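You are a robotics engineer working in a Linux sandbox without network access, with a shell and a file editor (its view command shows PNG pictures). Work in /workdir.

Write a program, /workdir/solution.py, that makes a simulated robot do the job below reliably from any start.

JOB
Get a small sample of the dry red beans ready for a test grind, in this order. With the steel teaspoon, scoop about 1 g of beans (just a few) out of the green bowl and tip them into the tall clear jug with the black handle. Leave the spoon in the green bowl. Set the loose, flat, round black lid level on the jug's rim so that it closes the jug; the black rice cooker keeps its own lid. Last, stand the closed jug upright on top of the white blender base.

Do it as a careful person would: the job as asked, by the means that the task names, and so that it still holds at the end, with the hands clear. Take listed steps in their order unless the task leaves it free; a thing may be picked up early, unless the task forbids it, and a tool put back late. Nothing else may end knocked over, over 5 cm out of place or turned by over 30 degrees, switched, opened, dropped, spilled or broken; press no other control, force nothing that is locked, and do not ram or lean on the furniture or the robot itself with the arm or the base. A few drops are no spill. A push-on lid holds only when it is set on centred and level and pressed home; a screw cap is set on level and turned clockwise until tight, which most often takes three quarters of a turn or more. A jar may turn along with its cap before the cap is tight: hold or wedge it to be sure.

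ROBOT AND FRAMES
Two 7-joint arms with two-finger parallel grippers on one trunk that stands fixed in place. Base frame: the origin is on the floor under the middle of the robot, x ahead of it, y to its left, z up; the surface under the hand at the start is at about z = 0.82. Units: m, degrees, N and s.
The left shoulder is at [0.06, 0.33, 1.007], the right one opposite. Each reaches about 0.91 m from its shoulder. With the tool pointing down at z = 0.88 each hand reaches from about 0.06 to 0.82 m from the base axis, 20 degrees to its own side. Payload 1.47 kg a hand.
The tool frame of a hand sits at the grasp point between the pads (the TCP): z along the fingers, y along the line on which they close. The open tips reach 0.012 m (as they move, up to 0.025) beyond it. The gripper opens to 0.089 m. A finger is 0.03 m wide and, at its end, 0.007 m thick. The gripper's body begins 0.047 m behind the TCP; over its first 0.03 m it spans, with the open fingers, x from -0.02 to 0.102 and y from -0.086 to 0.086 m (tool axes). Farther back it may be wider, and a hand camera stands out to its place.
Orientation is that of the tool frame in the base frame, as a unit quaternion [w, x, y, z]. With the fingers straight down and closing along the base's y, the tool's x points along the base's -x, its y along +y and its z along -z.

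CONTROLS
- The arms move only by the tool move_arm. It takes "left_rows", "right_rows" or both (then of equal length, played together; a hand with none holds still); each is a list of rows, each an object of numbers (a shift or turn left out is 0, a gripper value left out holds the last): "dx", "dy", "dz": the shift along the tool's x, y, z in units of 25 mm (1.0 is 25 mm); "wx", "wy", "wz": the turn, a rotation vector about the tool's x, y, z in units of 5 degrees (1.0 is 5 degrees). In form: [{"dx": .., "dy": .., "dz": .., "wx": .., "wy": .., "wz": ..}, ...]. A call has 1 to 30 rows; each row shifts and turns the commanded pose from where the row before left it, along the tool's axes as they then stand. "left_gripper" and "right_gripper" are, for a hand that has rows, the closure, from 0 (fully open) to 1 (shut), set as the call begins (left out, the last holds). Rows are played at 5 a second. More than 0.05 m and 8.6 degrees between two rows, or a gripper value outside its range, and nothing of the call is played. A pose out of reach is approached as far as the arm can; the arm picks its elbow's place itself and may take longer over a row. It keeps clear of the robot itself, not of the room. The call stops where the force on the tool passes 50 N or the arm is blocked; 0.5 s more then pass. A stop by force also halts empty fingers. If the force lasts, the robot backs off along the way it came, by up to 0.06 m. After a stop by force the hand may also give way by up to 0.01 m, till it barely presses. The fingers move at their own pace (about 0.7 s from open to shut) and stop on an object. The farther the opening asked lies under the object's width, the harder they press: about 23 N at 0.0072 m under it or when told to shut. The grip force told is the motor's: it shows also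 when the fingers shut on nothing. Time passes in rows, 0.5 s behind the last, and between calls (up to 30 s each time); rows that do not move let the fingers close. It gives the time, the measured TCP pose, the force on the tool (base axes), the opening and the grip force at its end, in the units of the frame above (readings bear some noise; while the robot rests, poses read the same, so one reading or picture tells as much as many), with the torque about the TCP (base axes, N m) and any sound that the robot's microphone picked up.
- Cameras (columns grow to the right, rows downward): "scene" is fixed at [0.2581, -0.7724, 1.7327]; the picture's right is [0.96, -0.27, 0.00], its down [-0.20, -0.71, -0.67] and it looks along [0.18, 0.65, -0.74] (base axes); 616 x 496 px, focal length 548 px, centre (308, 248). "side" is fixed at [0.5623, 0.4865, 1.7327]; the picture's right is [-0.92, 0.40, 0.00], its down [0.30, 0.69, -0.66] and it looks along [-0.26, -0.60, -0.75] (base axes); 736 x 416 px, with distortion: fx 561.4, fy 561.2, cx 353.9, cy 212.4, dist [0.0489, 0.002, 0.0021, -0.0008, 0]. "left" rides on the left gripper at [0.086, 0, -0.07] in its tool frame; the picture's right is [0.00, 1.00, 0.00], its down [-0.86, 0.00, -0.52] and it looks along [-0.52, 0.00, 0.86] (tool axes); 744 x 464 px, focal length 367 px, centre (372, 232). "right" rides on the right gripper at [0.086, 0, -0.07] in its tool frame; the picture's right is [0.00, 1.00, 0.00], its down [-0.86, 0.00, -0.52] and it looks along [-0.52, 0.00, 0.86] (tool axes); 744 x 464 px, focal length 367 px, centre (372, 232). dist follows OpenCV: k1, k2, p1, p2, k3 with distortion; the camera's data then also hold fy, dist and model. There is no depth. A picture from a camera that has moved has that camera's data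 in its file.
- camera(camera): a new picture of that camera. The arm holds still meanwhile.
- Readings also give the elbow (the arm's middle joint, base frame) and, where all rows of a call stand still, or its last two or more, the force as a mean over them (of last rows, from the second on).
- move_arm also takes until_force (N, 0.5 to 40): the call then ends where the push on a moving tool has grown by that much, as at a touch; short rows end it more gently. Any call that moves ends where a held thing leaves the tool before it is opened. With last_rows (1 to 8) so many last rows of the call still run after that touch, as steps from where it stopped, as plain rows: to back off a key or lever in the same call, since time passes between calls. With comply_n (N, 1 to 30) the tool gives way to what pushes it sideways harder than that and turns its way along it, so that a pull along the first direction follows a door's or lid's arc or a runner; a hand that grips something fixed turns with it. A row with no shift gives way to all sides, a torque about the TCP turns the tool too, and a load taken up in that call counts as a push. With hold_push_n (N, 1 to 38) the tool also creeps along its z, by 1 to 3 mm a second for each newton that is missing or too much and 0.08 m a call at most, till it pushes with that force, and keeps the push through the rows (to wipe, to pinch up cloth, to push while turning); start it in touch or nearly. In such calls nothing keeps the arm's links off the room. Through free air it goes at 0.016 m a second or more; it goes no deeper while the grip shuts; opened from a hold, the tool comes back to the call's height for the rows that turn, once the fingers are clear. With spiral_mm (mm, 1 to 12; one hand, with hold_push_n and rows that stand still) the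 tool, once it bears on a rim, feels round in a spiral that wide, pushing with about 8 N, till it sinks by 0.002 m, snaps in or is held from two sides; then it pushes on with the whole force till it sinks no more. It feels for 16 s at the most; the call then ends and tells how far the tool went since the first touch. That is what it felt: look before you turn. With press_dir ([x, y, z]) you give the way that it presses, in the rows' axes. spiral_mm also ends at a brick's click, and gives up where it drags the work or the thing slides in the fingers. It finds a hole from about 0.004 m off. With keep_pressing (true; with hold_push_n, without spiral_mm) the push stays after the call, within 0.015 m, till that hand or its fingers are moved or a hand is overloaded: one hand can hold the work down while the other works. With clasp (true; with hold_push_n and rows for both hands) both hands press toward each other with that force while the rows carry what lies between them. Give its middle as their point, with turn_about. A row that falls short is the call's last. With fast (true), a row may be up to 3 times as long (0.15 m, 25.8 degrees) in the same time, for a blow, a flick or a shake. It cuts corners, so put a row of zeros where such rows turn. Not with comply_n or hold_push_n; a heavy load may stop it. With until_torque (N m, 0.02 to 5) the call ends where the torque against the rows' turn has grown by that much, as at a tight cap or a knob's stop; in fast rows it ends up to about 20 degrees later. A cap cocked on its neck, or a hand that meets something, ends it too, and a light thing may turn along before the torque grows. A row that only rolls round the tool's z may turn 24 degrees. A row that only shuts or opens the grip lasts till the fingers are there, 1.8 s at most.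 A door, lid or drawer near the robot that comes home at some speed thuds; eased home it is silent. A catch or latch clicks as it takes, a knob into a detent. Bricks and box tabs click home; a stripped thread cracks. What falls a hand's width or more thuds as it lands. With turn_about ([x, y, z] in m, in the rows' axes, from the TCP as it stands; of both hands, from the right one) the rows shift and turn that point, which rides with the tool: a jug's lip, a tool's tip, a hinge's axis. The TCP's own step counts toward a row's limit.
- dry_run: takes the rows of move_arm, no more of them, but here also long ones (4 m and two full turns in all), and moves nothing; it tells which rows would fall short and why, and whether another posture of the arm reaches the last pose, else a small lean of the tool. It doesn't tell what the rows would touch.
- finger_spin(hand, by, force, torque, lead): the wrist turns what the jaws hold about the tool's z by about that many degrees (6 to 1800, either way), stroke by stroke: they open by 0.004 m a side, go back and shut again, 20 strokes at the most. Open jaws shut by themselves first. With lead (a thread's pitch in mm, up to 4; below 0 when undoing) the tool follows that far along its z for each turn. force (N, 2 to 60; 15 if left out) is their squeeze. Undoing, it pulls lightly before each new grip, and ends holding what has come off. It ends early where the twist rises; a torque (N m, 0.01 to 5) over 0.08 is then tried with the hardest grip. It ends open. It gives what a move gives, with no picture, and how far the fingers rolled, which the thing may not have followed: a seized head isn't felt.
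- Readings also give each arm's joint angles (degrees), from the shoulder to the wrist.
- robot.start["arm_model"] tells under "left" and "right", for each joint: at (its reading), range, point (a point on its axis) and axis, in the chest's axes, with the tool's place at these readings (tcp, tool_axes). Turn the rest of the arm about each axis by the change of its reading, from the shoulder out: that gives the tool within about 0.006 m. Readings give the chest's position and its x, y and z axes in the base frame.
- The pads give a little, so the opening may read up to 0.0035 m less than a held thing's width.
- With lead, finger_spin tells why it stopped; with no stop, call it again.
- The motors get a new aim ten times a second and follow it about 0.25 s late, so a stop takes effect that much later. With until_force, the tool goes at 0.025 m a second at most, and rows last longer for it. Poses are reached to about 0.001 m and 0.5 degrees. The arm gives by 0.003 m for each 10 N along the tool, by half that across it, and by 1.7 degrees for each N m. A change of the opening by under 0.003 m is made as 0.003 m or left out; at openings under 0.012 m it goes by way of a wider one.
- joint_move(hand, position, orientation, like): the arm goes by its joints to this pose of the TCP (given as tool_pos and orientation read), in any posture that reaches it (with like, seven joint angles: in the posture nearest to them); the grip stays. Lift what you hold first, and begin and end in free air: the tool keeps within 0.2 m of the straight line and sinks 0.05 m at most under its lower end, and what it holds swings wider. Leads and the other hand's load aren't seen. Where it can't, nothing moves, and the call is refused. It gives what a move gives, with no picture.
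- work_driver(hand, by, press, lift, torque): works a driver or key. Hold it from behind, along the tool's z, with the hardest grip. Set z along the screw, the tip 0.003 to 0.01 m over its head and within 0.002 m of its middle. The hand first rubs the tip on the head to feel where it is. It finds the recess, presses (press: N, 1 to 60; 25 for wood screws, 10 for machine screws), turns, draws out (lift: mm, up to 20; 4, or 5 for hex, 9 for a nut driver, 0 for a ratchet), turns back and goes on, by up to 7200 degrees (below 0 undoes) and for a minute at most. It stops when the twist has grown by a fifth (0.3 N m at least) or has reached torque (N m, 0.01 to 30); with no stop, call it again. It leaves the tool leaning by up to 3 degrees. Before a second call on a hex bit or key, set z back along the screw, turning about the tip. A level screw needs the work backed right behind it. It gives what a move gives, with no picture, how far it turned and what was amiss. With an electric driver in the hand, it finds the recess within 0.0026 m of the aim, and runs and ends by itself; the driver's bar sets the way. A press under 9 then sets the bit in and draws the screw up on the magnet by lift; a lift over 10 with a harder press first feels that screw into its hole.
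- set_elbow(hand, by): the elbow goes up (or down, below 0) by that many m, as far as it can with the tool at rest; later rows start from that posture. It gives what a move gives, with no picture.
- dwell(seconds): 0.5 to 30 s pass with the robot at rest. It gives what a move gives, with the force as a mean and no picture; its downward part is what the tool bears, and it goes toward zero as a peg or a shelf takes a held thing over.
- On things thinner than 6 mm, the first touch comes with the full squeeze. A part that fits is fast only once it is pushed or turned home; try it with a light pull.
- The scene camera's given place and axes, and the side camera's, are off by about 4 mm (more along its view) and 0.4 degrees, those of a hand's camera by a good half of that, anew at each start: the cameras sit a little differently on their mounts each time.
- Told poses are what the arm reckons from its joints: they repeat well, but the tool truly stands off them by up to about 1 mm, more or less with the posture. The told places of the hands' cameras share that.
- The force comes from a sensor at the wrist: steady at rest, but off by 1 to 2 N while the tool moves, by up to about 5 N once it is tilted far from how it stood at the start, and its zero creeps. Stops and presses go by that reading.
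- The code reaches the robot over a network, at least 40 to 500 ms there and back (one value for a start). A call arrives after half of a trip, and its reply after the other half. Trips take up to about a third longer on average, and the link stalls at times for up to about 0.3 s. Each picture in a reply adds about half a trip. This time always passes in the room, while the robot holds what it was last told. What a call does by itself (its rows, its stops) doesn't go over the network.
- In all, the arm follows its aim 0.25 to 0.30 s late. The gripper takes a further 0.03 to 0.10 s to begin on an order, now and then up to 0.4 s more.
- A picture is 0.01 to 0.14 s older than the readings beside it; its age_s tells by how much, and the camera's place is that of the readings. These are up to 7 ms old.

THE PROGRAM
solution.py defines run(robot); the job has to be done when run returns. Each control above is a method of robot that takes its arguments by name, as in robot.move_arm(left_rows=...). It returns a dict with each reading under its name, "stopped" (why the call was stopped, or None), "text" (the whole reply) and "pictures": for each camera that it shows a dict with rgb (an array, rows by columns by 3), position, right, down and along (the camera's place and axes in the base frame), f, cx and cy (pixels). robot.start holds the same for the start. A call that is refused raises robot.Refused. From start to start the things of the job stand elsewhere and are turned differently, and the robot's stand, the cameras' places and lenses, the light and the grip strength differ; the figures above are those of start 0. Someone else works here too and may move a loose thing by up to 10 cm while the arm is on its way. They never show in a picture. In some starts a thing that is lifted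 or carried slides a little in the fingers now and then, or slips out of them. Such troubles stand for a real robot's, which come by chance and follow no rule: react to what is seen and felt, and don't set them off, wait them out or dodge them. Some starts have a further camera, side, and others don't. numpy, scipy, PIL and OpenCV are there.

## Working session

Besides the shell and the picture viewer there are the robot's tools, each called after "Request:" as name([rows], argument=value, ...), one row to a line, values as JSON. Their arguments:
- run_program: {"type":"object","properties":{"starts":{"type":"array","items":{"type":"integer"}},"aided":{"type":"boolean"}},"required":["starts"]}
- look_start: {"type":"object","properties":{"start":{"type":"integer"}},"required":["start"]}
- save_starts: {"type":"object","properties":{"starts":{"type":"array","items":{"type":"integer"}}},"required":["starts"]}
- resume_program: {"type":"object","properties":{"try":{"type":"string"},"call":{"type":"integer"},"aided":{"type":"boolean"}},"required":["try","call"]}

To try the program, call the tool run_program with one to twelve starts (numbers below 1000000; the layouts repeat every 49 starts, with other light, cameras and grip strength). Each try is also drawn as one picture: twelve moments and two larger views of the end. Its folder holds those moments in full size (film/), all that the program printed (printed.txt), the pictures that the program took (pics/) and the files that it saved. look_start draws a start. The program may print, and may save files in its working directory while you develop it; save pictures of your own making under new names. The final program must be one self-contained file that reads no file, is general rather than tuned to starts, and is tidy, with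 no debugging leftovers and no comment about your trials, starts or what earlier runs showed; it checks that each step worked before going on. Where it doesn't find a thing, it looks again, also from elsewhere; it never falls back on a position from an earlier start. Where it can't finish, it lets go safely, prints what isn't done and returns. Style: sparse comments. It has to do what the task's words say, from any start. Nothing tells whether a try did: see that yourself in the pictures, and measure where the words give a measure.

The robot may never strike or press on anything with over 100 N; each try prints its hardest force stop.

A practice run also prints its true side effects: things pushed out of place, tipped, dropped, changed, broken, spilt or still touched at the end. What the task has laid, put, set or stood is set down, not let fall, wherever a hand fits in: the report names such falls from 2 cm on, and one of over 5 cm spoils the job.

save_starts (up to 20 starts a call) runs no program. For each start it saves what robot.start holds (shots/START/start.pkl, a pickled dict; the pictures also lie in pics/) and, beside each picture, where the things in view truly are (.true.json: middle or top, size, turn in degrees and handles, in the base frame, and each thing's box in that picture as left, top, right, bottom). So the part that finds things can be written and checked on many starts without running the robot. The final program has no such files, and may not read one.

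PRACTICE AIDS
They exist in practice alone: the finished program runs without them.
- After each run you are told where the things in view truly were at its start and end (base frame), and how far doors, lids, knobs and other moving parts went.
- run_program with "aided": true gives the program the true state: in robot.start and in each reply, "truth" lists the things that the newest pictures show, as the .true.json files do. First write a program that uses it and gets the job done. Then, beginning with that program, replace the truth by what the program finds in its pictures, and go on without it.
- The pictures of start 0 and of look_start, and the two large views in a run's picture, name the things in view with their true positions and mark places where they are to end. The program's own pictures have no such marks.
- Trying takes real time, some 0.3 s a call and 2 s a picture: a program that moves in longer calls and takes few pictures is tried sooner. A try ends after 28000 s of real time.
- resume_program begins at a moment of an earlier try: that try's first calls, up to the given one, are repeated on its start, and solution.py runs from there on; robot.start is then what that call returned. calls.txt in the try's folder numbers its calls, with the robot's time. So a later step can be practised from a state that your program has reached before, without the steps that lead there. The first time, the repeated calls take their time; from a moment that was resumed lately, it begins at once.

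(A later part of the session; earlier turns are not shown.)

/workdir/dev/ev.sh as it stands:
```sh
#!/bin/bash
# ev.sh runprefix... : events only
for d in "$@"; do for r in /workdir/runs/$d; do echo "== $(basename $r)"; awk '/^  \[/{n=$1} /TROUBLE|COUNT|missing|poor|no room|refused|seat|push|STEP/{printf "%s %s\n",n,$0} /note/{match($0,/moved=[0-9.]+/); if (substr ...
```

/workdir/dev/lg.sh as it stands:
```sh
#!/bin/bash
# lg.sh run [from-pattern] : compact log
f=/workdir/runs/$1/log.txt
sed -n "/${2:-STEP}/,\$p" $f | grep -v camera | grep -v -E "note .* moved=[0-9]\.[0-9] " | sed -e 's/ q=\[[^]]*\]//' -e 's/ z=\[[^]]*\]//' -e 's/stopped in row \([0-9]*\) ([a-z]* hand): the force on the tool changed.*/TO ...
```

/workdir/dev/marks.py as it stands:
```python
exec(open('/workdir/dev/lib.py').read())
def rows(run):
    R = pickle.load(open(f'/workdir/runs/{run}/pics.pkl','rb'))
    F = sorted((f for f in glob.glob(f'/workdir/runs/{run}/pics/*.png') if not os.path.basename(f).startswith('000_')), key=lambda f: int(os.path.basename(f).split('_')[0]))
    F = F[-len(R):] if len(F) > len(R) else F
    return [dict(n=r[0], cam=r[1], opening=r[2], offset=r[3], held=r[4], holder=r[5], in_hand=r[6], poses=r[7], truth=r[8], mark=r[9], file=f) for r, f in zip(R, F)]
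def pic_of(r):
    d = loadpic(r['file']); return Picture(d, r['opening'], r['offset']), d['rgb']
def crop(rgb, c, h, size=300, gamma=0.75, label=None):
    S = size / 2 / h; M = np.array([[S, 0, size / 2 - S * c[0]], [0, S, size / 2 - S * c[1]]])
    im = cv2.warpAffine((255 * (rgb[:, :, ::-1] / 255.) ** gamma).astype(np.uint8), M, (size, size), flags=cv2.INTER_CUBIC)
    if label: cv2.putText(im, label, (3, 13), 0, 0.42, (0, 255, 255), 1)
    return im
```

Request:
run_program(starts=[29,30,31,32,33,34,35,36,37,38,39,40], aided=true)

```text
start 29: the program ran to its end; ended at 539 s after 318 calls; force stops 0; side effects: none; picture: runs/031_start29/film.png
truly, at the start (base frame, m): teaspoon middle [0.296, 0.207, 0.827], turned -140.0 degrees; plastic bowl middle [0.508, -0.06, 0.85], turned 180.0 degrees; blender jug middle [0.554, 0.147, 0.923], turned 1.0 degrees; blender lid middle [0.416, -0.324, 0.839], turned 132.0 degrees; blender middle [0.802, 0.01, 0.895], turned 34.0 degrees; plastic mug middle [0.466, 0.296, 0.868], turned 20.0 degrees
truly, at the end (base frame, m): teaspoon middle [0.51, -0.09, 0.865], turned 90.0 degrees; plastic bowl middle [0.509, -0.059, 0.85], turned -180.0 degrees; blender jug middle [0.799, -0.016, 1.073], turned -109.0 degrees; blender lid middle [0.806, 0.007, 1.182], turned 24.0 degrees; blender middle [0.802, 0.01, 0.895], turned 34.0 degrees; plastic mug middle [0.466, 0.556, 0.868], turned 20.0 degrees; plastic mug middle [0.466, 0.296, 0.868], turned 20.0 degrees
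truly, parts that move: rice cooker heat dial turns from 210 (shut) to 0 (open) degrees: 210 at the start, 210 to 210 on the way, 210 at the end; blender drive turns from 0 (shut) to 180 (open) degrees: -0 at the start, -0 to -0 on the way, 0 at the end; blender speed dial turns from 0 (shut) to 120 (open) degrees: 0 at the start, 0 to 0 on the way, 0 at the end
Done, with 4 beans in the jug.

start 30: the program ran to its end; ended at 631 s after 266 calls; force stops 0; side effects: none; picture: runs/031_start30/film.png
truly, at the start (base frame, m): teaspoon middle [0.271, 0.104, 0.827], turned 51.0 degrees; plastic bowl middle [0.478, -0.142, 0.85], turned -95.0 degrees; blender jug middle [0.445, 0.021, 0.923], turned -180.0 degrees; blender lid middle [0.332, -0.358, 0.839], turned -102.0 degrees; blender middle [0.718, -0.103, 0.895], turned 157.0 degrees; plastic mug middle [0.347, 0.237, 0.868], turned 20.0 degrees; rice cooker lid middle [0.663, 0.241, 1.035], turned -90.0 degrees; rice cooker heat dial middle [0.533, 0.241, 0.872], turned to 210.0 degrees (shut 210.0, open 0.0); plastic mug middle [0.447, 0.367, 0.868], turned 20.0 degrees; rice cooker middle [0.663, 0.241, 0.915], turned -90.0 degrees; blender drive middle [0.718, -0.103, 0.966], turned to -0.0 degrees (shut 0.0, open 180.0)
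truly, at the end (base frame, m): teaspoon middle [0.176, 0.057, 0.799], turned -17.0 degrees; plastic bowl middle [0.478, -0.142, 0.85], turned -95.0 degrees; blender jug middle [0.445, 0.021, 0.923], turned -180.0 degrees; blender lid middle [0.332, -0.358, 0.839], turned -102.0 degrees; blender middle [0.718, -0.103, 0.895], turned 157.0 degrees; plastic mug middle [0.347, 0.497, 0.868], turned 20.0 degrees; plastic mug middle [0.447, 0.367, 0.868], turned 20.0 degrees; duster middle [0.55, -0.701, 1.459], its own corners [[0.534, -0.578, 1.355], [0.534, -0.812, 1.371], [0.571, -0.815, 1.355], [0.569, -0.583, 1.372]], 13% lying open; plastic mug middle [0.347, 0.237, 0.868], turned 20.0 degrees
truly, parts that move: rice cooker heat dial turns from 210 (shut) to 0 (open) degrees: 210 at the start, 210 to 210 on the way, 210 at the end; blender drive turns from 0 (shut) to 180 (open) degrees: -0 at the start, -0 to -0 on the way, -0 at the end; blender speed dial turns from 0 (shut) to 120 (open) degrees: 0 at the start, 0 to 0 on the way, 0 at the end; kettle lid turns from 0 (shut) to 82 (open) degrees: -0 at the start, -0 to -0 on the way, -0 at the end; kettle switch turns from 0 (shut) to 14 (open) degrees: 0 at the start, 0 to 0 on the way, 0 at the end; left food cupboard door turns from 0 (shut) to 108 (open) degrees: 0 at the start, 0 to 0 on the way, 0 at the end; right food cupboard door turns from 0 (shut) to 108 (open) degrees: 0 at the start, 0 to 0 on the way, 0 at the end; tap spout turns from 0 (shut) to 60 (open) degrees: 0 at the start, 0 to 0 on the way, 0 at the end
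While stopping: cannot find the spoon
Stopped: cannot find the spoon. Not done: tipping the beans into the jug, leaving the spoon in the bowl, closing the jug, standing the jug on the base, moving the hands clear.

start 31: the program ran to its end; ended at 265 s after 182 calls; force stops 0; side effects: none; picture: runs/031_start31/film.png
truly, at the start (base frame, m): teaspoon middle [0.336, 0.131, 0.827], turned -118.0 degrees; plastic bowl middle [0.484, -0.01, 0.85], turned 180.0 degrees; blender jug middle [0.489, 0.172, 0.923], turned -87.0 degrees; blender lid middle [0.321, -0.338, 0.839], turned 178.0 degrees; blender middle [0.739, -0.146, 0.895], turned 37.0 degrees; plastic mug middle [0.442, 0.346, 0.868], turned 20.0 degrees
truly, at the end (base frame, m): teaspoon middle [0.457, -0.025, 0.864], turned 31.0 degrees; plastic bowl middle [0.484, -0.01, 0.85], turned 180.0 degrees; blender jug middle [0.724, -0.163, 1.073], turned -121.0 degrees; blender lid middle [0.739, -0.139, 1.182], turned 137.0 degrees; blender middle [0.739, -0.146, 0.895], turned 37.0 degrees; plastic mug middle [0.442, 0.606, 0.868], turned 20.0 degrees; plastic mug middle [0.442, 0.346, 0.868], turned 20.0 degrees; plastic mug middle [0.542, 0.476, 0.868], turned 20.0 degrees
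truly, parts that move: rice cooker heat dial turns from 210 (shut) to 0 (open) degrees: 210 at the start, 210 to 210 on the way, 210 at the end; blender drive turns from 0 (shut) to 180 (open) degrees: -0 at the start, -0 to -0 on the way, 0 at the end; blender speed dial turns from 0 (shut) to 120 (open) degrees: 0 at the start, 0 to 0 on the way, 0 at the end; tap spout turns from 0 (shut) to 60 (open) degrees: 0 at the start, 0 to 0 on the way, 0 at the end
Done, with 4 beans in the jug.

start 32: the program ran to its end; ended at 381 s after 260 calls; force stops 0; side effects: none; picture: runs/031_start32/film.png
truly, at the start (base frame, m): teaspoon middle [0.283, 0.268, 0.827], turned 108.0 degrees; plastic bowl middle [0.39, 0.101, 0.85], turned 180.0 degrees; blender jug middle [0.445, 0.241, 0.923], turned -180.0 degrees; blender lid middle [0.364, -0.12, 0.839], turned 102.0 degrees; blender middle [0.687, -0.031, 0.895], turned 82.0 degrees; plastic mug middle [0.348, 0.457, 0.868], turned 20.0 degrees
truly, at the end (base frame, m): teaspoon middle [0.363, 0.117, 0.865], turned -30.0 degrees; plastic bowl middle [0.391, 0.101, 0.85], turned 180.0 degrees; blender jug middle [0.665, -0.031, 1.073], turned -178.0 degrees; blender lid middle [0.691, -0.03, 1.182], turned 119.0 degrees; blender middle [0.687, -0.031, 0.895], turned 82.0 degrees; plastic mug middle [0.348, 0.457, 0.868], turned 20.0 degrees; plastic mug middle [0.448, 0.587, 0.868], turned 20.0 degrees; duster middle [0.55, -0.701, 1.459], its own corners [[0.534, -0.578, 1.355], [0.534, -0.812, 1.371], [0.571, -0.815, 1.355], [0.569, -0.583, 1.372]], 13% lying open; plastic mug middle [0.348, 0.717, 0.868], turned 20.0 degrees; rice cooker heat dial middle [0.533, 0.461, 0.872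], turned to 210.0 degrees (shut 210.0, open 0.0); rice cooker lid middle [0.663, 0.461, 1.035], turned -90.0 degrees
truly, parts that move: rice cooker heat dial turns from 210 (shut) to 0 (open) degrees: 210 at the start, 210 to 210 on the way, 210 at the end; blender drive turns from 0 (shut) to 180 (open) degrees: -0 at the start, -0 to -0 on the way, 0 at the end; blender speed dial turns from 0 (shut) to 120 (open) degrees: 0 at the start, 0 to 0 on the way, 0 at the end; right food cupboard door turns from 0 (shut) to 108 (open) degrees: 0 at the start, 0 to 0 on the way, 0 at the end
Done, with 4 beans in the jug.

start 33: the program ran to its end; ended at 410 s after 238 calls; force stops 0; side effects: none; picture: runs/031_start33/film.png
truly, at the start (base frame, m): teaspoon middle [0.3, 0.0, 0.827], turned 0.0 degrees; plastic bowl middle [0.39, -0.14, 0.85], turned 180.0 degrees; blender jug middle [0.445, 0.0, 0.923], turned 180.0 degrees; blender lid middle [0.433, -0.395, 0.839], turned 97.0 degrees; blender middle [0.681, -0.037, 0.895], turned 174.0 degrees; plastic mug middle [0.348, 0.216, 0.868], turned 20.0 degrees; rice cooker lid middle [0.663, 0.22, 1.035], turned -90.0 degrees; rice cooker heat dial middle [0.533, 0.22, 0.872], turned to 210.0 degrees (shut 210.0, open 0.0); plastic mug middle [0.448, 0.346, 0.868], turned 20.0 degrees; blender drive middle [0.681, -0.037, 0.966], turned to -0.0 degrees (shut 0.0, open 180.0); rice cooker middle [0.663, 0.22, 0.915], turned -90.0 degrees; blender speed dial middle [0.69, 0.055, 0.905], turned to 0.0 degrees (shut 0.0, open 120.0)
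truly, at the end (base frame, m): teaspoon middle [0.36, -0.14, 0.864], turned 1.0 degrees; plastic bowl middle [0.39, -0.14, 0.85], turned 180.0 degrees; blender jug middle [0.656, -0.033, 1.073], turned 176.0 degrees; blender lid middle [0.683, -0.035, 1.182], turned 168.0 degrees; blender middle [0.681, -0.037, 0.895], turned 174.0 degrees; plastic mug middle [0.348, 0.476, 0.868], turned 20.0 degrees; plastic mug middle [0.448, 0.346, 0.868], turned 20.0 degrees
truly, parts that move: rice cooker heat dial turns from 210 (shut) to 0 (open) degrees: 210 at the start, 210 to 210 on the way, 210 at the end; blender drive turns from 0 (shut) to 180 (open) degrees: -0 at the start, -0 to -0 on the way, 0 at the end; blender speed dial turns from 0 (shut) to 120 (open) degrees: 0 at the start, 0 to 0 on the way, 0 at the end; hot tap turns from 0 (shut) to 85 (open) degrees: 0 at the start, 0 to 0 on the way, 0 at the end; tap spout turns from 0 (shut) to 60 (open) degrees: 0 at the start, 0 to 0 on the way, 0 at the end; left food cupboard door turns from 0 (shut) to 108 (open) degrees: 0 at the start, 0 to 0 on the way, 0 at the end
Done, with 4 beans in the jug.

start 34: the program ran to its end; ended at 257 s after 174 calls; force stops 0; side effects: none; picture: runs/031_start34/film.png
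truly, at the start (base frame, m): teaspoon middle [0.281, 0.129, 0.827], turned -7.0 degrees; plastic bowl middle [0.484, -0.339, 0.85], turned 90.0 degrees; blender jug middle [0.445, 0.014, 0.923], turned 180.0 degrees; blender lid middle [0.297, -0.304, 0.839], turned 12.0 degrees; blender middle [0.731, -0.117, 0.895], turned 101.0 degrees; plastic mug middle [0.348, 0.23, 0.868], turned 20.0 degrees; rice cooker lid middle [0.663, 0.234, 1.035], turned -90.0 degrees; rice cooker heat dial middle [0.533, 0.234, 0.872], turned to 210.0 degrees (shut 210.0, open 0.0); rice cooker middle [0.663, 0.234, 0.915], turned -90.0 degrees; plastic mug middle [0.448, 0.36, 0.868], turned 20.0 degrees; blender drive middle [0.731, -0.117, 0.966], turned to -0.0 degrees (shut 0.0, open 180.0)
truly, at the end (base frame, m): teaspoon middle [0.453, -0.339, 0.864], turned 0.0 degrees; plastic bowl middle [0.484, -0.339, 0.85], turned 90.0 degrees; blender jug middle [0.709, -0.118, 1.073], turned -179.0 degrees; blender lid middle [0.736, -0.117, 1.182], turned 16.0 degrees; blender middle [0.731, -0.117, 0.895], turned 101.0 degrees; plastic mug middle [0.348, 0.49, 0.868], turned 20.0 degrees; plastic mug middle [0.448, 0.36, 0.868], turned 20.0 degrees; plastic mug middle [0.348, 0.23, 0.868], turned 20.0 degrees
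truly, parts that move: rice cooker heat dial turns from 210 (shut) to 0 (open) degrees: 210 at the start, 210 to 210 on the way, 210 at the end; blender drive turns from 0 (shut) to 180 (open) degrees: -0 at the start, -0 to -0 on the way, 0 at the end; blender speed dial turns from 0 (shut) to 120 (open) degrees: 0 at the start, 0 to 0 on the way, 0 at the end; left food cupboard door turns from 0 (shut) to 108 (open) degrees: 0 at the start, 0 to 0 on the way, 0 at the end
Done, with 4 beans in the jug.

start 35: the program ran to its end; ended at 699 s after 356 calls; force stops 0; side effects: none; picture: runs/031_start35/film.png
truly, at the start (base frame, m): teaspoon middle [0.228, 0.172, 0.827], turned 90.0 degrees; plastic bowl middle [0.39, -0.109, 0.85], turned 180.0 degrees; blender jug middle [0.445, 0.031, 0.923], turned 180.0 degrees; blender lid middle [0.288, -0.313, 0.839], turned -167.0 degrees; blender middle [0.672, -0.216, 0.895], turned -154.0 degrees; rice cooker lid middle [0.663, 0.251, 1.035], turned -90.0 degrees; plastic mug middle [0.348, 0.247, 0.868], turned 20.0 degrees; blender drive middle [0.672, -0.216, 0.966], turned to -0.0 degrees (shut 0.0, open 180.0); blender speed dial middle [0.631, -0.133, 0.905], turned to 0.0 degrees (shut 0.0, open 120.0); rice cooker heat dial middle [0.533, 0.251, 0.872], turned to 210.0 degrees (shut 210.0, open 0.0)
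truly, at the end (base frame, m): teaspoon middle [0.361, -0.109, 0.864], turned 0.0 degrees; plastic bowl middle [0.392, -0.109, 0.85], turned 179.0 degrees; blender jug middle [0.649, -0.216, 1.073], turned 178.0 degrees; blender lid middle [0.674, -0.217, 1.182], turned -169.0 degrees; blender middle [0.672, -0.216, 0.895], turned -154.0 degrees; plastic mug middle [0.348, 0.507, 0.868], turned 20.0 degrees; plastic mug middle [0.448, 0.377, 0.868], turned 20.0 degrees; duster middle [0.55, -0.701, 1.459], its own corners [[0.534, -0.578, 1.355], [0.533, -0.812, 1.371], [0.571, -0.815, 1.355], [0.569, -0.583, 1.372]], 13% lying open; plastic mug middle [0.348, 0.247, 0.868], turned 20.0 degrees
truly, parts that move: blender drive turns from 0 (shut) to 180 (open) degrees: -0 at the start, -0 to -0 on the way, -0 at the end; blender speed dial turns from 0 (shut) to 120 (open) degrees: 0 at the start, 0 to 0 on the way, 0 at the end; rice cooker heat dial turns from 210 (shut) to 0 (open) degrees: 210 at the start, 210 to 210 on the way, 210 at the end; right food cupboard door turns from 0 (shut) to 108 (open) degrees: 0 at the start, 0 to 0 on the way, 0 at the end
Done, with 4 beans in the jug.

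start 36: the program ran to its end; ended at 481 s after 301 calls; force stops 0; side effects: none; picture: runs/031_start36/film.png
truly, at the start (base frame, m): teaspoon middle [0.35, -0.039, 0.827], turned 0.0 degrees; plastic bowl middle [0.44, -0.179, 0.85], turned 180.0 degrees; blender jug middle [0.495, -0.039, 0.923], turned 180.0 degrees; blender lid middle [0.404, -0.405, 0.839], turned -151.0 degrees; blender middle [0.704, -0.358, 0.895], turned 43.0 degrees; rice cooker lid middle [0.713, 0.181, 1.035], turned -90.0 degrees; rice cooker heat dial middle [0.583, 0.181, 0.872], turned to 210.0 degrees (shut 210.0, open 0.0); rice cooker middle [0.713, 0.181, 0.915], turned -90.0 degrees; plastic mug middle [0.398, 0.177, 0.868], turned 20.0 degrees; plastic mug middle [0.498, 0.307, 0.868], turned 20.0 degrees
truly, at the end (base frame, m): teaspoon middle [0.455, -0.205, 0.864], turned 120.0 degrees; plastic bowl middle [0.44, -0.179, 0.85], turned 180.0 degrees; blender jug middle [0.68, -0.366, 1.073], turned 171.0 degrees; blender lid middle [0.705, -0.369, 1.182], turned 140.0 degrees; blender middle [0.704, -0.358, 0.895], turned 43.0 degrees; plastic mug middle [0.398, 0.437, 0.868], turned 20.0 degrees
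truly, parts that move: rice cooker heat dial turns from 210 (shut) to 0 (open) degrees: 210 at the start, 210 to 210 on the way, 210 at the end; blender drive turns from 0 (shut) to 180 (open) degrees: -0 at the start, -0 to -0 on the way, -0 at the end; blender speed dial turns from 0 (shut) to 120 (open) degrees: 0 at the start, 0 to 0 on the way, 0 at the end; left food cupboard door turns from 0 (shut) to 108 (open) degrees: 0 at the start, 0 to 0 on the way, 0 at the end
Done, with 4 beans in the jug.

start 37: the program ran to its end; ended at 306 s after 213 calls; force stops 0; side effects: none; picture: runs/031_start37/film.png
truly, at the start (base frame, m): teaspoon middle [0.3, -0.042, 0.827], turned 0.0 degrees; plastic bowl middle [0.39, -0.182, 0.85], turned 180.0 degrees; blender jug middle [0.445, -0.042, 0.923], turned 180.0 degrees; blender lid middle [0.322, -0.387, 0.839], turned -18.0 degrees; blender middle [0.606, -0.332, 0.895], turned 151.0 degrees; plastic mug middle [0.348, 0.174, 0.868], turned 20.0 degrees; blender drive middle [0.606, -0.332, 0.966], turned to -0.0 degrees (shut 0.0, open 180.0); rice cooker lid middle [0.663, 0.178, 1.035], turned -90.0 degrees
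truly, at the end (base frame, m): teaspoon middle [0.364, -0.167, 0.864], turned -29.0 degrees; plastic bowl middle [0.39, -0.182, 0.85], turned 180.0 degrees; blender jug middle [0.585, -0.319, 1.073], turned -174.0 degrees; blender lid middle [0.612, -0.318, 1.182], turned 63.0 degrees; blender middle [0.606, -0.332, 0.895], turned 151.0 degrees; plastic mug middle [0.348, 0.434, 0.868], turned 20.0 degrees; plastic mug middle [0.448, 0.304, 0.868], turned 20.0 degrees; blender drive middle [0.606, -0.332, 0.966], turned to 0.0 degrees (shut 0.0, open 180.0)
truly, parts that move: blender drive turns from 0 (shut) to 180 (open) degrees: -0 at the start, -0 to -0 on the way, 0 at the end; rice cooker heat dial turns from 210 (shut) to 0 (open) degrees: 210 at the start, 210 to 210 on the way, 210 at the end; blender speed dial turns from 0 (shut) to 120 (open) degrees: 0 at the start, 0 to 0 on the way, 0 at the end; tap spout turns from 0 (shut) to 60 (open) degrees: 0 at the start, 0 to 0 on the way, 0 at the end
Done, with 4 beans in the jug.

start 38: the program ran to its end; ended at 652 s after 418 calls; force stops 0; side effects: none; picture: runs/031_start38/film.png
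truly, at the start (base frame, m): teaspoon middle [0.242, 0.043, 0.827], turned 110.0 degrees; plastic bowl middle [0.36, -0.156, 0.85], turned 15.0 degrees; blender jug middle [0.445, 0.039, 0.923], turned 180.0 degrees; blender lid middle [0.305, -0.335, 0.839], turned 173.0 degrees; blender middle [0.585, -0.208, 0.895], turned 173.0 degrees
truly, at the end (base frame, m): teaspoon middle [0.334, -0.172, 0.865], turned 30.0 degrees; plastic bowl middle [0.361, -0.156, 0.85], turned 15.0 degrees; blender jug middle [0.559, -0.214, 1.073], turned 176.0 degrees; blender lid middle [0.583, -0.214, 1.182], turned 169.0 degrees; blender middle [0.585, -0.208, 0.895], turned 173.0 degrees; plastic mug middle [0.348, 0.515, 0.868], turned 20.0 degrees; plastic mug middle [0.448, 0.385, 0.868], turned 20.0 degrees; plastic mug middle [0.348, 0.255, 0.868], turned 20.0 degrees
truly, parts that move: blender speed dial turns from 0 (shut) to 120 (open) degrees: 0 at the start, 0 to 0 on the way, 0 at the end; blender drive turns from 0 (shut) to 180 (open) degrees: -0 at the start, -0 to -0 on the way, -0 at the end; rice cooker heat dial turns from 210 (shut) to 0 (open) degrees: 210 at the start, 210 to 210 on the way, 210 at the end; left food cupboard door turns from 0 (shut) to 108 (open) degrees: 0 at the start, 0 to 0 on the way, 0 at the end
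Done, with 4 beans in the jug.

start 39: the program ran to its end; ended at 306 s after 211 calls; force stops 0; side effects: none; picture: runs/031_start39/film.png
truly, at the start (base frame, m): teaspoon middle [0.3, -0.044, 0.827], turned 0.0 degrees; plastic bowl middle [0.39, -0.184, 0.85], turned 180.0 degrees; blender jug middle [0.445, -0.044, 0.923], turned 180.0 degrees; blender lid middle [0.441, -0.38, 0.839], turned 116.0 degrees; blender middle [0.721, -0.314, 0.895], turned 180.0 degrees; plastic mug middle [0.348, 0.172, 0.868], turned 20.0 degrees; rice cooker lid middle [0.663, 0.176, 1.035], turned -90.0 degrees; rice cooker heat dial middle [0.533, 0.176, 0.872], turned to 210.0 degrees (shut 210.0, open 0.0)
truly, at the end (base frame, m): teaspoon middle [0.364, -0.199, 0.864], turned 29.0 degrees; plastic bowl middle [0.39, -0.184, 0.85], turned 180.0 degrees; blender jug middle [0.696, -0.314, 1.073], turned 179.0 degrees; blender lid middle [0.721, -0.313, 1.182], turned 114.0 degrees; blender middle [0.721, -0.314, 0.895], turned 180.0 degrees; plastic mug middle [0.348, 0.432, 0.868], turned 20.0 degrees; plastic mug middle [0.448, 0.302, 0.868], turned 20.0 degrees
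truly, parts that move: rice cooker heat dial turns from 210 (shut) to 0 (open) degrees: 210 at the start, 210 to 210 on the way, 210 at the end; blender drive turns from 0 (shut) to 180 (open) degrees: -0 at the start, -0 to -0 on the way, 0 at the end; blender speed dial turns from 0 (shut) to 120 (open) degrees: 0 at the start, 0 to 0 on the way, 0 at the end; right food cupboard door turns from 0 (shut) to 108 (open) degrees: 0 at the start, 0 to 0 on the way, 0 at the end
Done, with 4 beans in the jug.

start 40: the program ran to its end; ended at 338 s after 218 calls; force stops 0; side effects: none; picture: runs/031_start40/film.png
truly, at the start (base frame, m): teaspoon middle [0.233, 0.089, 0.827], turned 98.0 degrees; plastic bowl middle [0.39, -0.124, 0.85], turned 180.0 degrees; blender jug middle [0.445, 0.016, 0.923], turned -180.0 degrees; blender lid middle [0.328, -0.328, 0.839], turned -123.0 degrees; blender middle [0.691, -0.148, 0.895], turned 161.0 degrees; rice cooker lid middle [0.663, 0.236, 1.035], turned -90.0 degrees; plastic mug middle [0.347, 0.232, 0.868], turned 20.0 degrees; rice cooker heat dial middle [0.533, 0.236, 0.872], turned to 210.0 degrees (shut 210.0, open 0.0)
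truly, at the end (base frame, m): teaspoon middle [0.365, -0.108, 0.864], turned -30.0 degrees; plastic bowl middle [0.39, -0.124, 0.85], turned 180.0 degrees; blender jug middle [0.672, -0.146, 1.073], turned 179.0 degrees; blender lid middle [0.697, -0.147, 1.182], turned -70.0 degrees; blender middle [0.691, -0.148, 0.895], turned 161.0 degrees; plastic mug middle [0.347, 0.492, 0.868], turned 20.0 degrees; plastic mug middle [0.447, 0.362, 0.868], turned 20.0 degrees; plastic mug middle [0.347, 0.232, 0.868], turned 20.0 degrees
truly, parts that move: rice cooker heat dial turns from 210 (shut) to 0 (open) degrees: 210 at the start, 210 to 210 on the way, 210 at the end; blender drive turns from 0 (shut) to 180 (open) degrees: -0 at the start, -0 to -0 on the way, 0 at the end; blender speed dial turns from 0 (shut) to 120 (open) degrees: 0 at the start, 0 to 0 on the way, 0 at the end; right food cupboard door turns from 0 (shut) to 108 (open) degrees: 0 at the start, 0 to 0 on the way, 0 at the end
Done, with 4 beans in the jug.
```

```bash
cd /workdir; W=1100 dev/ev.sh '031_*'
```

```text
== 031_start29
 S:finding0;[4] S:tipping0;[31] note lid [0.4113,-0.3327] 0 moved=14.2 err=[-4.7,-8.7];[32] note lid [0.4212,-0.3229] 0 moved=14.0 err=[5.2,1.1];[34] note lid [0.4096,-0.3351] 0 moved=16.9 err=[-6.4,-11.1];[35] note lid [0.4211,-0.3228] 0 moved=16.8 err=[5.1,1.2];[46] C[2,2] j0;[54] C[2,2] j0;[64] C[0,0] j2;[69] note lid [0.4109,-0.3336] 0 moved=15.4 err=[-5.1,-9.6];[70] note lid [0.4211,-0.3229] 0 moved=14.8 err=[5.1,1.1];[81] C[3,3] j2;[90] note lid [0.4114,-0.3331] 0 moved=14.5 err=[-4.6,-9.1];[91] note lid [0.4213,-0.3227] 0 moved=14.4 err=[5.3,1.3];[93] note lid [0.4097,-0.3354] 0 moved=17.2 err=[-6.3,-11.4];[94] note lid [0.4211,-0.3229] 0 moved=16.9 err=[5.1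,1.1];[105] C[2,2] j2;[113] C[3,3] j2;[118] poor jug [0.59 0.125 0.82 ] 0.5 0.0169;[157] no room to level;[181] C[2,2] j2;[189] C[2,2] j2;[199] C[0,0] j4;[202] S:leaving0;[204] note lid [0.4145,-0.334] 0 moved=12.6 err=[-1.5,-10.0];[205] note lid [0.4206,-0.3234] 0 moved=12.2 err=[4.6,0.6];[207] note lid [0.4124,-0.3369] 0 moved=15.8 err=[-3.6,-12.9];[208] note lid [0.4207,-0.3236] 0 moved=15.7 err=[4.7,0.4];[219] S:closing

== 031_start30
 S:finding0;[4] S:tipping0;[17] no room to level;[22] TROUBLE the right hand  (the held thing left the tool; the commanded pose is now the measured one);[22] S:tipping1;[38] no room to level;[44] TROUBLE the right hand  (the held thing left the tool; the commanded pose is now the measured one);[44] S:tipping2;[48] missing spoon;[49] missing spoon;[53] missing spoon;[55] missing spoon;[57] missing spoon;[59] missing spoon;[62] missing spoon;[68] missing spoon;[72] missing spoon;[72] TROUBLE cannot find the spoon;[72] S:tipping3;[73] note spoon [0.1822,0.0682] 112 moved=77.7 err=[6.2,10.2],129.7;[83] TROUBLE the spoon does not show;[83] S:tipping4;[88] missing spoon;[91] missing spoon;[110] missing spoon;[110] TROUBLE cannot find the spoon;[110] S:tipping5;[112] missing spoon;[115] missing spoon;[117] missing spoon;[132] TROUBLE cannot find the spoon;[132] S:tipping6;[136] missing spoon;[148] missing spoon;[156] TROUBLE cannot find the spoon;[156] S:tipping7;[163] missing spoon;[178] missing spoon;[178] TROUBLE cannot find the spoon;[178] S:tipping8;[180] missing spoon;[183] missing sp

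== 031_start31
 S:finding0;[4] S:tipping0;[33] poor lid [ 0.31 -0.351 0.82 ] 0.67 0.0085;[33] missing lid;[48] C[4,4] j0;[56] C[4,4] j0;[66] C[0,0] j4;[68] note lid [0.3128,-0.3566] 0 moved=21.1 err=[-8.2,-18.6];[69] note lid [0.322,-0.3378] 0 moved=21.0 err=[1.0,0.2];[69] S:leaving0;[71] note lid [0.3115,-0.3516] 0 moved=17.3 err=[-9.5,-13.6];[72] note lid [0.3219,-0.3376] 0 moved=17.4 err=[0.9,0.4];[86] S:closing0;[119] seat [ 0.8 -0.1 0.2] 0.0;[123] S:standing0;[174] push -0.0;[181] S:moving0;

== 031_start32
 S:finding0;[4] S:tipping0;[46] C[3,3] j0;[54] C[3,3] j0;[64] C[0,0] j3;[81] C[1,1] j3;[89] C[1,1] j3;[99] C[0,0] j4;[102] S:leaving0;[119] S:closing0;[151] seat [ 1.3 -0.4 0.1] 0.0;[155] S:standing0;[201] push 0.4;[203] note closed jug [0.6867,-0.0184] -177 moved=13.6 err=[-1.2,-0.1],-0.9;[208] TROUBLE the jug stands off the middle of the base;[208] S:standing1;[252] push -0.6;[259] S:moving0;

== 031_start33
 S:finding0;[4] S:tipping0;[16] no room to level;[40] C[4,4] j0;[48] C[4,4] j0;[58] C[0,0] j4;[61] S:leaving0;[78] S:closing0;[89] note lid [0.519,-0.3624] 0 moved=92.2 err=[5.0,0.6];[90] TROUBLE the lid has moved;[90] S:closing1;[123] seat [0.4 0.8 1.6] 0.0;[127] S:standing0;[176] push -0.2;[178] note closed jug [0.6828,-0.0485] -180 moved=12.8 err=[1.0,3.0],8.3;[184] TROUBLE the jug stands off the middle of the base;[184] S:standing1;[230] push -0.1;[237] S:moving0;

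== 031_start34
 S:finding0;[4] S:tipping0;[17] no room to level;[42] C[4,4] j0;[51] C[4,4] j0;[61] C[0,0] j4;[64] S:leaving0;[81] S:closing0;[115] seat [0.6 0.7 0.7] 0.0;[119] S:standing0;[166] push 0.1;[173] S:moving0;

== 031_start35
 S:finding0;[4] S:tipping0;[41] note lid [0.2772,-0.3222] 0 moved=13.6 err=[-10.8,-9.2];[42] note lid [0.2851,-0.3113] 0 moved=13.5 err=[-2.9,1.7];[50] C[2,2] j0;[58] C[2,2] j0;[68] C[0,0] j2;[86] C[1,1] j2;[94] C[1,1] j2;[104] C[0,0] j3;[121] C[0,0] j3;[139] C[0,0] j3;[201] C[0,0] j3;[219] C[1,1] j3;[227] C[1,1] j3;[237] C[0,0] j4;[240] S:leaving0;[257] S:closing0;[292] seat [-0.3 -0.3 0.4] 0.0;[296] S:standing0;[347] push -0.2;[355] S:moving0;

== 031_start36
 S:finding0;[5] S:tipping0;[17] no room to level;[41] C[2,2] j0;[49] C[2,2] j0;[59] C[0,0] j2;[76] C[1,1] j2;[84] C[1,1] j2;[94] C[0,0] j3;[111] C[1,1] j3;[119] C[1,1] j3;[129] C[0,0] j4;[132] S:leaving0;[149] S:closing0;[181] seat [-0.7 0.6 -0.2] 0.0;[185] S:standing0;[237] push 1.7;[239] push 0.2;[241] note closed jug [0.7042,-0.3712] 174 moved=13.9 err=[-0.6,1.2],2.3;[246] TROUBLE the jug stands off the middle of the base;[246] S:standing1;[292] push 0.1;[299] S:moving0;

== 031_start37
 S:finding0;[4] S:tipping0;[16] no room to level;[40] C[3,3] j0;[48] C[3,3] j0;[58] C[0,0] j3;[75] C[1,1] j3;[83] C[1,1] j3;[93] C[0,0] j4;[96] S:leaving0;[113] S:closing0;[133] missing jug;[145] seat [ 0.5 -1.3 0.8] 0.0;[149] S:standing0;[203] push -0.0;[212] S:moving0;

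== 031_start38
 S:finding0;[4] S:tipping0;[44] C[2,2] j0;[52] C[2,2] j0;[62] C[0,0] j2;[79] C[1,1] j2;[87] C[1,1] j2;[97] C[0,0] j3;[114] C[2,2] j3;[138] C[2,2] j3;[162] C[3,3] j3;[186] C[0,0] j3;[204] C[2,2] j3;[223] TROUBLE the spoon has slid in the fingers;[223] S:tipping1;[288] C[1,1] j3;[296] C[1,1] j3;[306] C[0,0] j4;[309] S:leaving0;[326] S:closing0;[359] seat [-0.1 0.7 0.5] 0.0;[363] S:standing0;[410] push 0.2;[417] S:moving0;

== 031_start39
 S:finding0;[4] S:tipping0;[16] no room to level;[40] C[2,2] j0;[48] C[2,2] j0;[58] C[0,0] j2;[75] C[2,2] j2;[83] C[2,2] j2;[93] C[0,0] j4;[96] S:leaving0;[113] S:closing0;[145] seat [0.1 2. 0.4] 0.0;[149] S:standing0;[202] push 0.0;[210] S:moving0;

== 031_start40
 S:finding0;[4] S:tipping0;[44] C[3,3] j0;[52] C[3,3] j0;[53] note lid [0.3245,-0.3361] 0 moved=17.7 err=[-3.5,-8.1];[54] note lid [0.3348,-0.3216] 0 moved=17.8 err=[6.8,6.4];[62] C[0,0] j3;[80] C[1,1] j3;[88] C[1,1] j3;[89] note lid [0.3238,-0.3356] 0 moved=17.8 err=[-4.2,-7.6];[90] note lid [0.335,-0.3218] 0 moved=17.8 err=[7.0,6.2];[98] C[0,0] j4;[100] note lid [0.3243,-0.3346] 0 moved=16.7 err=[-3.7,-6.6];[101] note lid [0.335,-0.3217] 0 moved=16.8 err=[7.0,6.3];[101] S:leaving0;[118] S:closing0;[139] missing jug;[151] seat [-0.4 1.7 2.8] 0.2;[155] S:standing0;[210] push 0.1;[217] S:moving0;
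```

```bash
cd /workdir; dev/lg.sh 031_start30 "STEP tipping" 230 | head -60
```

```text
STEP tipping the beans into the jug 0
best scoop and tip the beans (0,(0,35,-85)) 0.66
best take the spoon for scooping ('right',25,15) 0.65
[5] 20.7 r n=1 {'right_gripper': 0.7752808988764045} p=[0.2705,-0.4798,1.2195] w=0.0195/0.1 F=[0.25,-0.28,-0.01] T=[0.07,0.07,0.03]  
[6] 23.9 joint r n=0  p=[0.3436,-0.1745,1.1344] w=0.0195/0.1 F=[-0.2,0.2,0.2] T=[-0.02,-0.02,0.0] like_err=4  
[7] 26.3 joint r n=0  p=[0.254,0.0841,1.09] w=0.0195/0.1 F=[0.2,0.0,-0.3] T=[0.04,0.04,0.02] like_err=1  
[10] 31.5 r n=10 {uf: 4} p=[0.2547,0.0846,0.9988] w=0.0195/0.0 F=[0.2,-0.3,-0.4] T=[0.08,0.04,0.04]  
[13] 35.7 r n=7 {uf: 4} p=[0.2539,0.0835,0.9288] w=0.0195/0.1 F=[-0.1,-0.1,-0.4] T=[0.05,-0.01,0.01]  
[16] 39.9 r n=7 {uf: 4} p=[0.2664,0.0974,0.8641] w=0.0195/0.0 F=[0.3,-0.3,0.2] T=[0.05,0.07,0.04]  
centring [-0.23 -0.37  1.2 ] 0.97
no room to level
centring [-0.23 -0.38  1.2 ] 0.97
[19] 43.2 r n=11 {uf: 3} p=[0.2665,0.0978,0.8493] w=0.0195/0.2 F=[0.0,-0.7,1.1] T=[0.03,0.05,0.03]  TOUCH 9
[20] 44.3 r n=1 {'right_gripper': 1.0} p=[0.2665,0.0978,0.8492] w=0.0067/25.4 F=[0.04,-0.18,0.31] T=[0.02,0.05,0.03]  
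[22] 46.4 r n=4  p=[0.2657,0.098,0.8626] w=0.0/20.8 F=[0.3,-0.3,0.0] T=[0.06,0.07,0.04]  stopped in row 4 (right hand): the held thing left the tool; the commanded pose is now the measured one
TROUBLE the right hand did not get where it should (stopped in row 4 (right hand): the held thing left the tool; the commanded pose is now the measured one)
STEP tipping the beans into the jug 1
[23] 47.6 dwell r n=0 {'seconds': 0.6} p=[0.2657,0.098,0.8625] w=0.0/21.2 F=[0.22,-0.25,-0.04] T=[0.04,0.07,0.04]  
[24] 48.9 r n=1 {'right_gripper': 0.7303370786516854} p=[0.2657,0.098,0.8625] w=0.024/0.0 F=[0.22,-0.24,-0.06] T=[0.03,0.05,0.03]  
[25] 58.8 r n=16 {uf: 8} p=[0.2656,0.0975,1.0903] w=0.024/0.1 F=[-0.1,-0.1,-0.2] T=[0.05,0.01,0.02]  
best scoop and tip the beans (0,(0,35,-85)) 0.66
best take the spoon for scooping ('right',25,15) 0.65
[27] 63.1 r n=1 {'right_gripper': 0.7752808988764045} p=[0.2654,0.0976,1.0901] w=0.02/0.0 F=[0.01,-0.25,-0.07] T=[0.05,0.04,0.03]  
[28] 64.1 r n=1  p=[0.253,0.0824,1.0906] w=0.02/0.1 F=[0.0,-0.3,0.1] T=[0.06,0.04,0.04]  
[31] 69.3 r n=10 {uf: 4} p=[0.2524,0.0803,0.9983] w=0.02/0.1 F=[0.2,-0.5,0.3] T=[0.07,0.07,0.04]  
[34] 73.5 r n=7 {uf: 4} p=[0.2532,0.0824,0.9292] w=0.02/0.1 F=[0.5,-0.2,-0.2] T=[0.05,0.09,0.05]  
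[37] 77.7 r n=7 {uf: 4} p=[0.2641,0.0964,0.8638] w=0.02/0.0 F=[0.2,-0.2,0.4] T=[0.03,0.08,0.04]  
centring [-0.51  0.45  0.91] 0.96
no room to level
centring [-0.41  0.56  0.86] 0.96
[40] 81.0 r n=11 {uf: 3} p=[0.2642,0.0966,0.8492] w=0.02/0.1 F=[0.2,-0.4,0.5] T=[0.04,0.05,0.04]  TOUCH 9
[41] 82.1 r n=1 {'right_gripper': 1.0} p=[0.2642,0.0966,0.8491] w=0.0067/25.9 F=[0.08,-0.19,0.16] T=[0.05,0.03,0.03]  
[43] 83.9 r n=4  p=[0.2634,0.0953,0.8628] w=0.0067/25.3 F=[0.3,-0.4,-0.3] T=[0.07,0.08,0.04]  
[44] 85.8 r n=10  p=[0.2521,0.0824,1.0128] w=0.0/21.5 F=[0.3,-0.8,-0.2] T=[0.12,0.07,0.05]  stopped in row 7 (right hand): the held thing left the tool; the commanded pose is now the measured one
TROUBLE the right hand did not get where it should (stopped in row 7 (right hand): the held thing left the tool; the commanded pose is now the measured one)
STEP tipping the beans into the jug 2
[45] 87.1 dwell r n=0 {'seconds': 0.6} p=[0.2519,0.0824,1.0125] w=0.0/20.6 F=[0.13,-0.57,-0.1] T=[0.1,0.06,0.05]  
[46] 88.2 r n=1 {'right_gripper': 0.7303370786516854} p=[0.2519,0.0824,1.0125] w=0.024/0.0 F=[0.12,-0.57,-0.08] T=[0.11,0.05,0.05]  
[47] 92.0 r n=6 {uf: 8} p=[0.2518,0.0819,1.0903] w=0.024/0.0 F=[0.4,-0.2,0.1] T=[0.04,0.1,0.05]  
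missing spoon
missing spoon
best look closer ('left',90,0.2) 0.64
[50] 99.4 r n=21  p=[0.2696,-0.4795,1.2196] w=0.024/0.0 F=[0.1,-0.1,0.2] T=[0.02,0.05,0.02]  
[51] 100.7 r n=1 {'right_gripper': 0.0} p=[0.2699,-0.479,1.2195] w=0.0888/0.0 F=[0.15,-0.12,0.36] T=[0.04,0.05,0.02]  
[52] 102.7 l n=6  p=[0.2571,0.2132,1.2086] w=0.0888/0.0 F=[0.1,0.5,-0.2] T=[-0.05,0.01,0.0]  
missing spoon
best look closer ('left',-180,0.2) 0.63
[54] 108.1 joint l n=0  p=[0.1326,0.0891,1.2088] w=0.0888/0.0 F=[0.4,-0.1,0.1] T=[0.01,0.05,0.0] like_err=4  
missing spoon
best look closer ('left',-90,0.2) 0.63
[56] 112.6 l n=11  p=[0.2571,-0.0365,1.2081] w=0.0888/0.1 F=[-0.1,-0.4,-0.5] T=[0.05,0.0,-0.01]  
missing spoon
best look closer ('left',-60,0.2) 0.63
[58] 115.8 l n=5  p=[0.4545,0.0433,1.2092] w=0.0888/0.0 F=[0.3,-0.2,-0.1] T=[0.03,0.04,0.0]  
missing spoon
best look closer ('right',-90,0.2) 0.64
[60] 122.3 l n=22  p=[0.27,0.4782,1.2181] w=0.0888/0.1 F=[0.3,-1.0,0.1] T=[0.14,0.04,0.0]  
[61] 124.0 r n=5  p=[0.3924,-0.2743,1.2087] w=0.0888/0.0 F=[0.1,-1.1,0.2] T=[0.13,0.0,0.0]  
missing spoon
best look closer ('left',150,0.32) 0.26
```

```bash
cd /workdir; ls runs/031_start30/film; cat tmp/t25.py; python3 tmp/t25.py 031_start30 53 55 57 73 76 79; for r in 019_start4 025_start2; do grep -o "teaspoon middle [^;]*" runs/$r/printed.txt; tail -3 runs/$r/printed.txt | cut -c1-200; done
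```

```text
00_0s.png
01_26s.png
02_59s.png
03_84s.png
04_116s.png
05_150s.png
06_212s.png
07_265s.png
08_339s.png
09_426s.png
10_529s.png
11_631s.png
exec(open('/workdir/dev/marks.py').read())
run=sys.argv[1]; R={r['n']:r for r in rows(run)}; ims=[]
for n in sys.argv[2:]:
    r=R[int(n)]; im=cv2.resize(cv2.imread(r['file']),None,fx=float(os.environ.get('S',0.66)),fy=float(os.environ.get('S',0.66)),interpolation=cv2.INTER_AREA); im=(255*(im/255.)**0.7).astype(np.uint8); cv2.putText(im,f"{n} {r['cam']}",(3,14),0,0.5,(0,255,255),1); ims.append(im)
    t=r['truth'].get('blender jug',{}); print(n,r['cam'],t.get('centre'),t.get('yaw'),t.get('tilt'))
cv2.imwrite('tmp/m.png',grid(ims,int(os.environ.get('C',3))))
53 left [0.445, 0.021, 0.923] -180.0 0
55 left [0.445, 0.021, 0.923] -180.0 0
57 left [0.445, 0.021, 0.923] -180.0 0
73 left [0.445, 0.021, 0.923] -180.0 0
76 right [0.445, 0.021, 0.923] -180.0 0
79 right [0.445, 0.021, 0.923] -180.0 0
While stopping: cannot find the spoon
Stopped: the spoon is not where it was. Not done: tipping the beans into the jug, leaving the spoon in the bowl, closing the jug, standing the jug on the base, moving the hands clear.
While stopping: cannot find the spoon
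Stopped: cannot find the spoon. Not done: tipping the beans into the jug, leaving the spoon in the bowl, closing the jug, standing the jug on the base, moving the hands clear.
```

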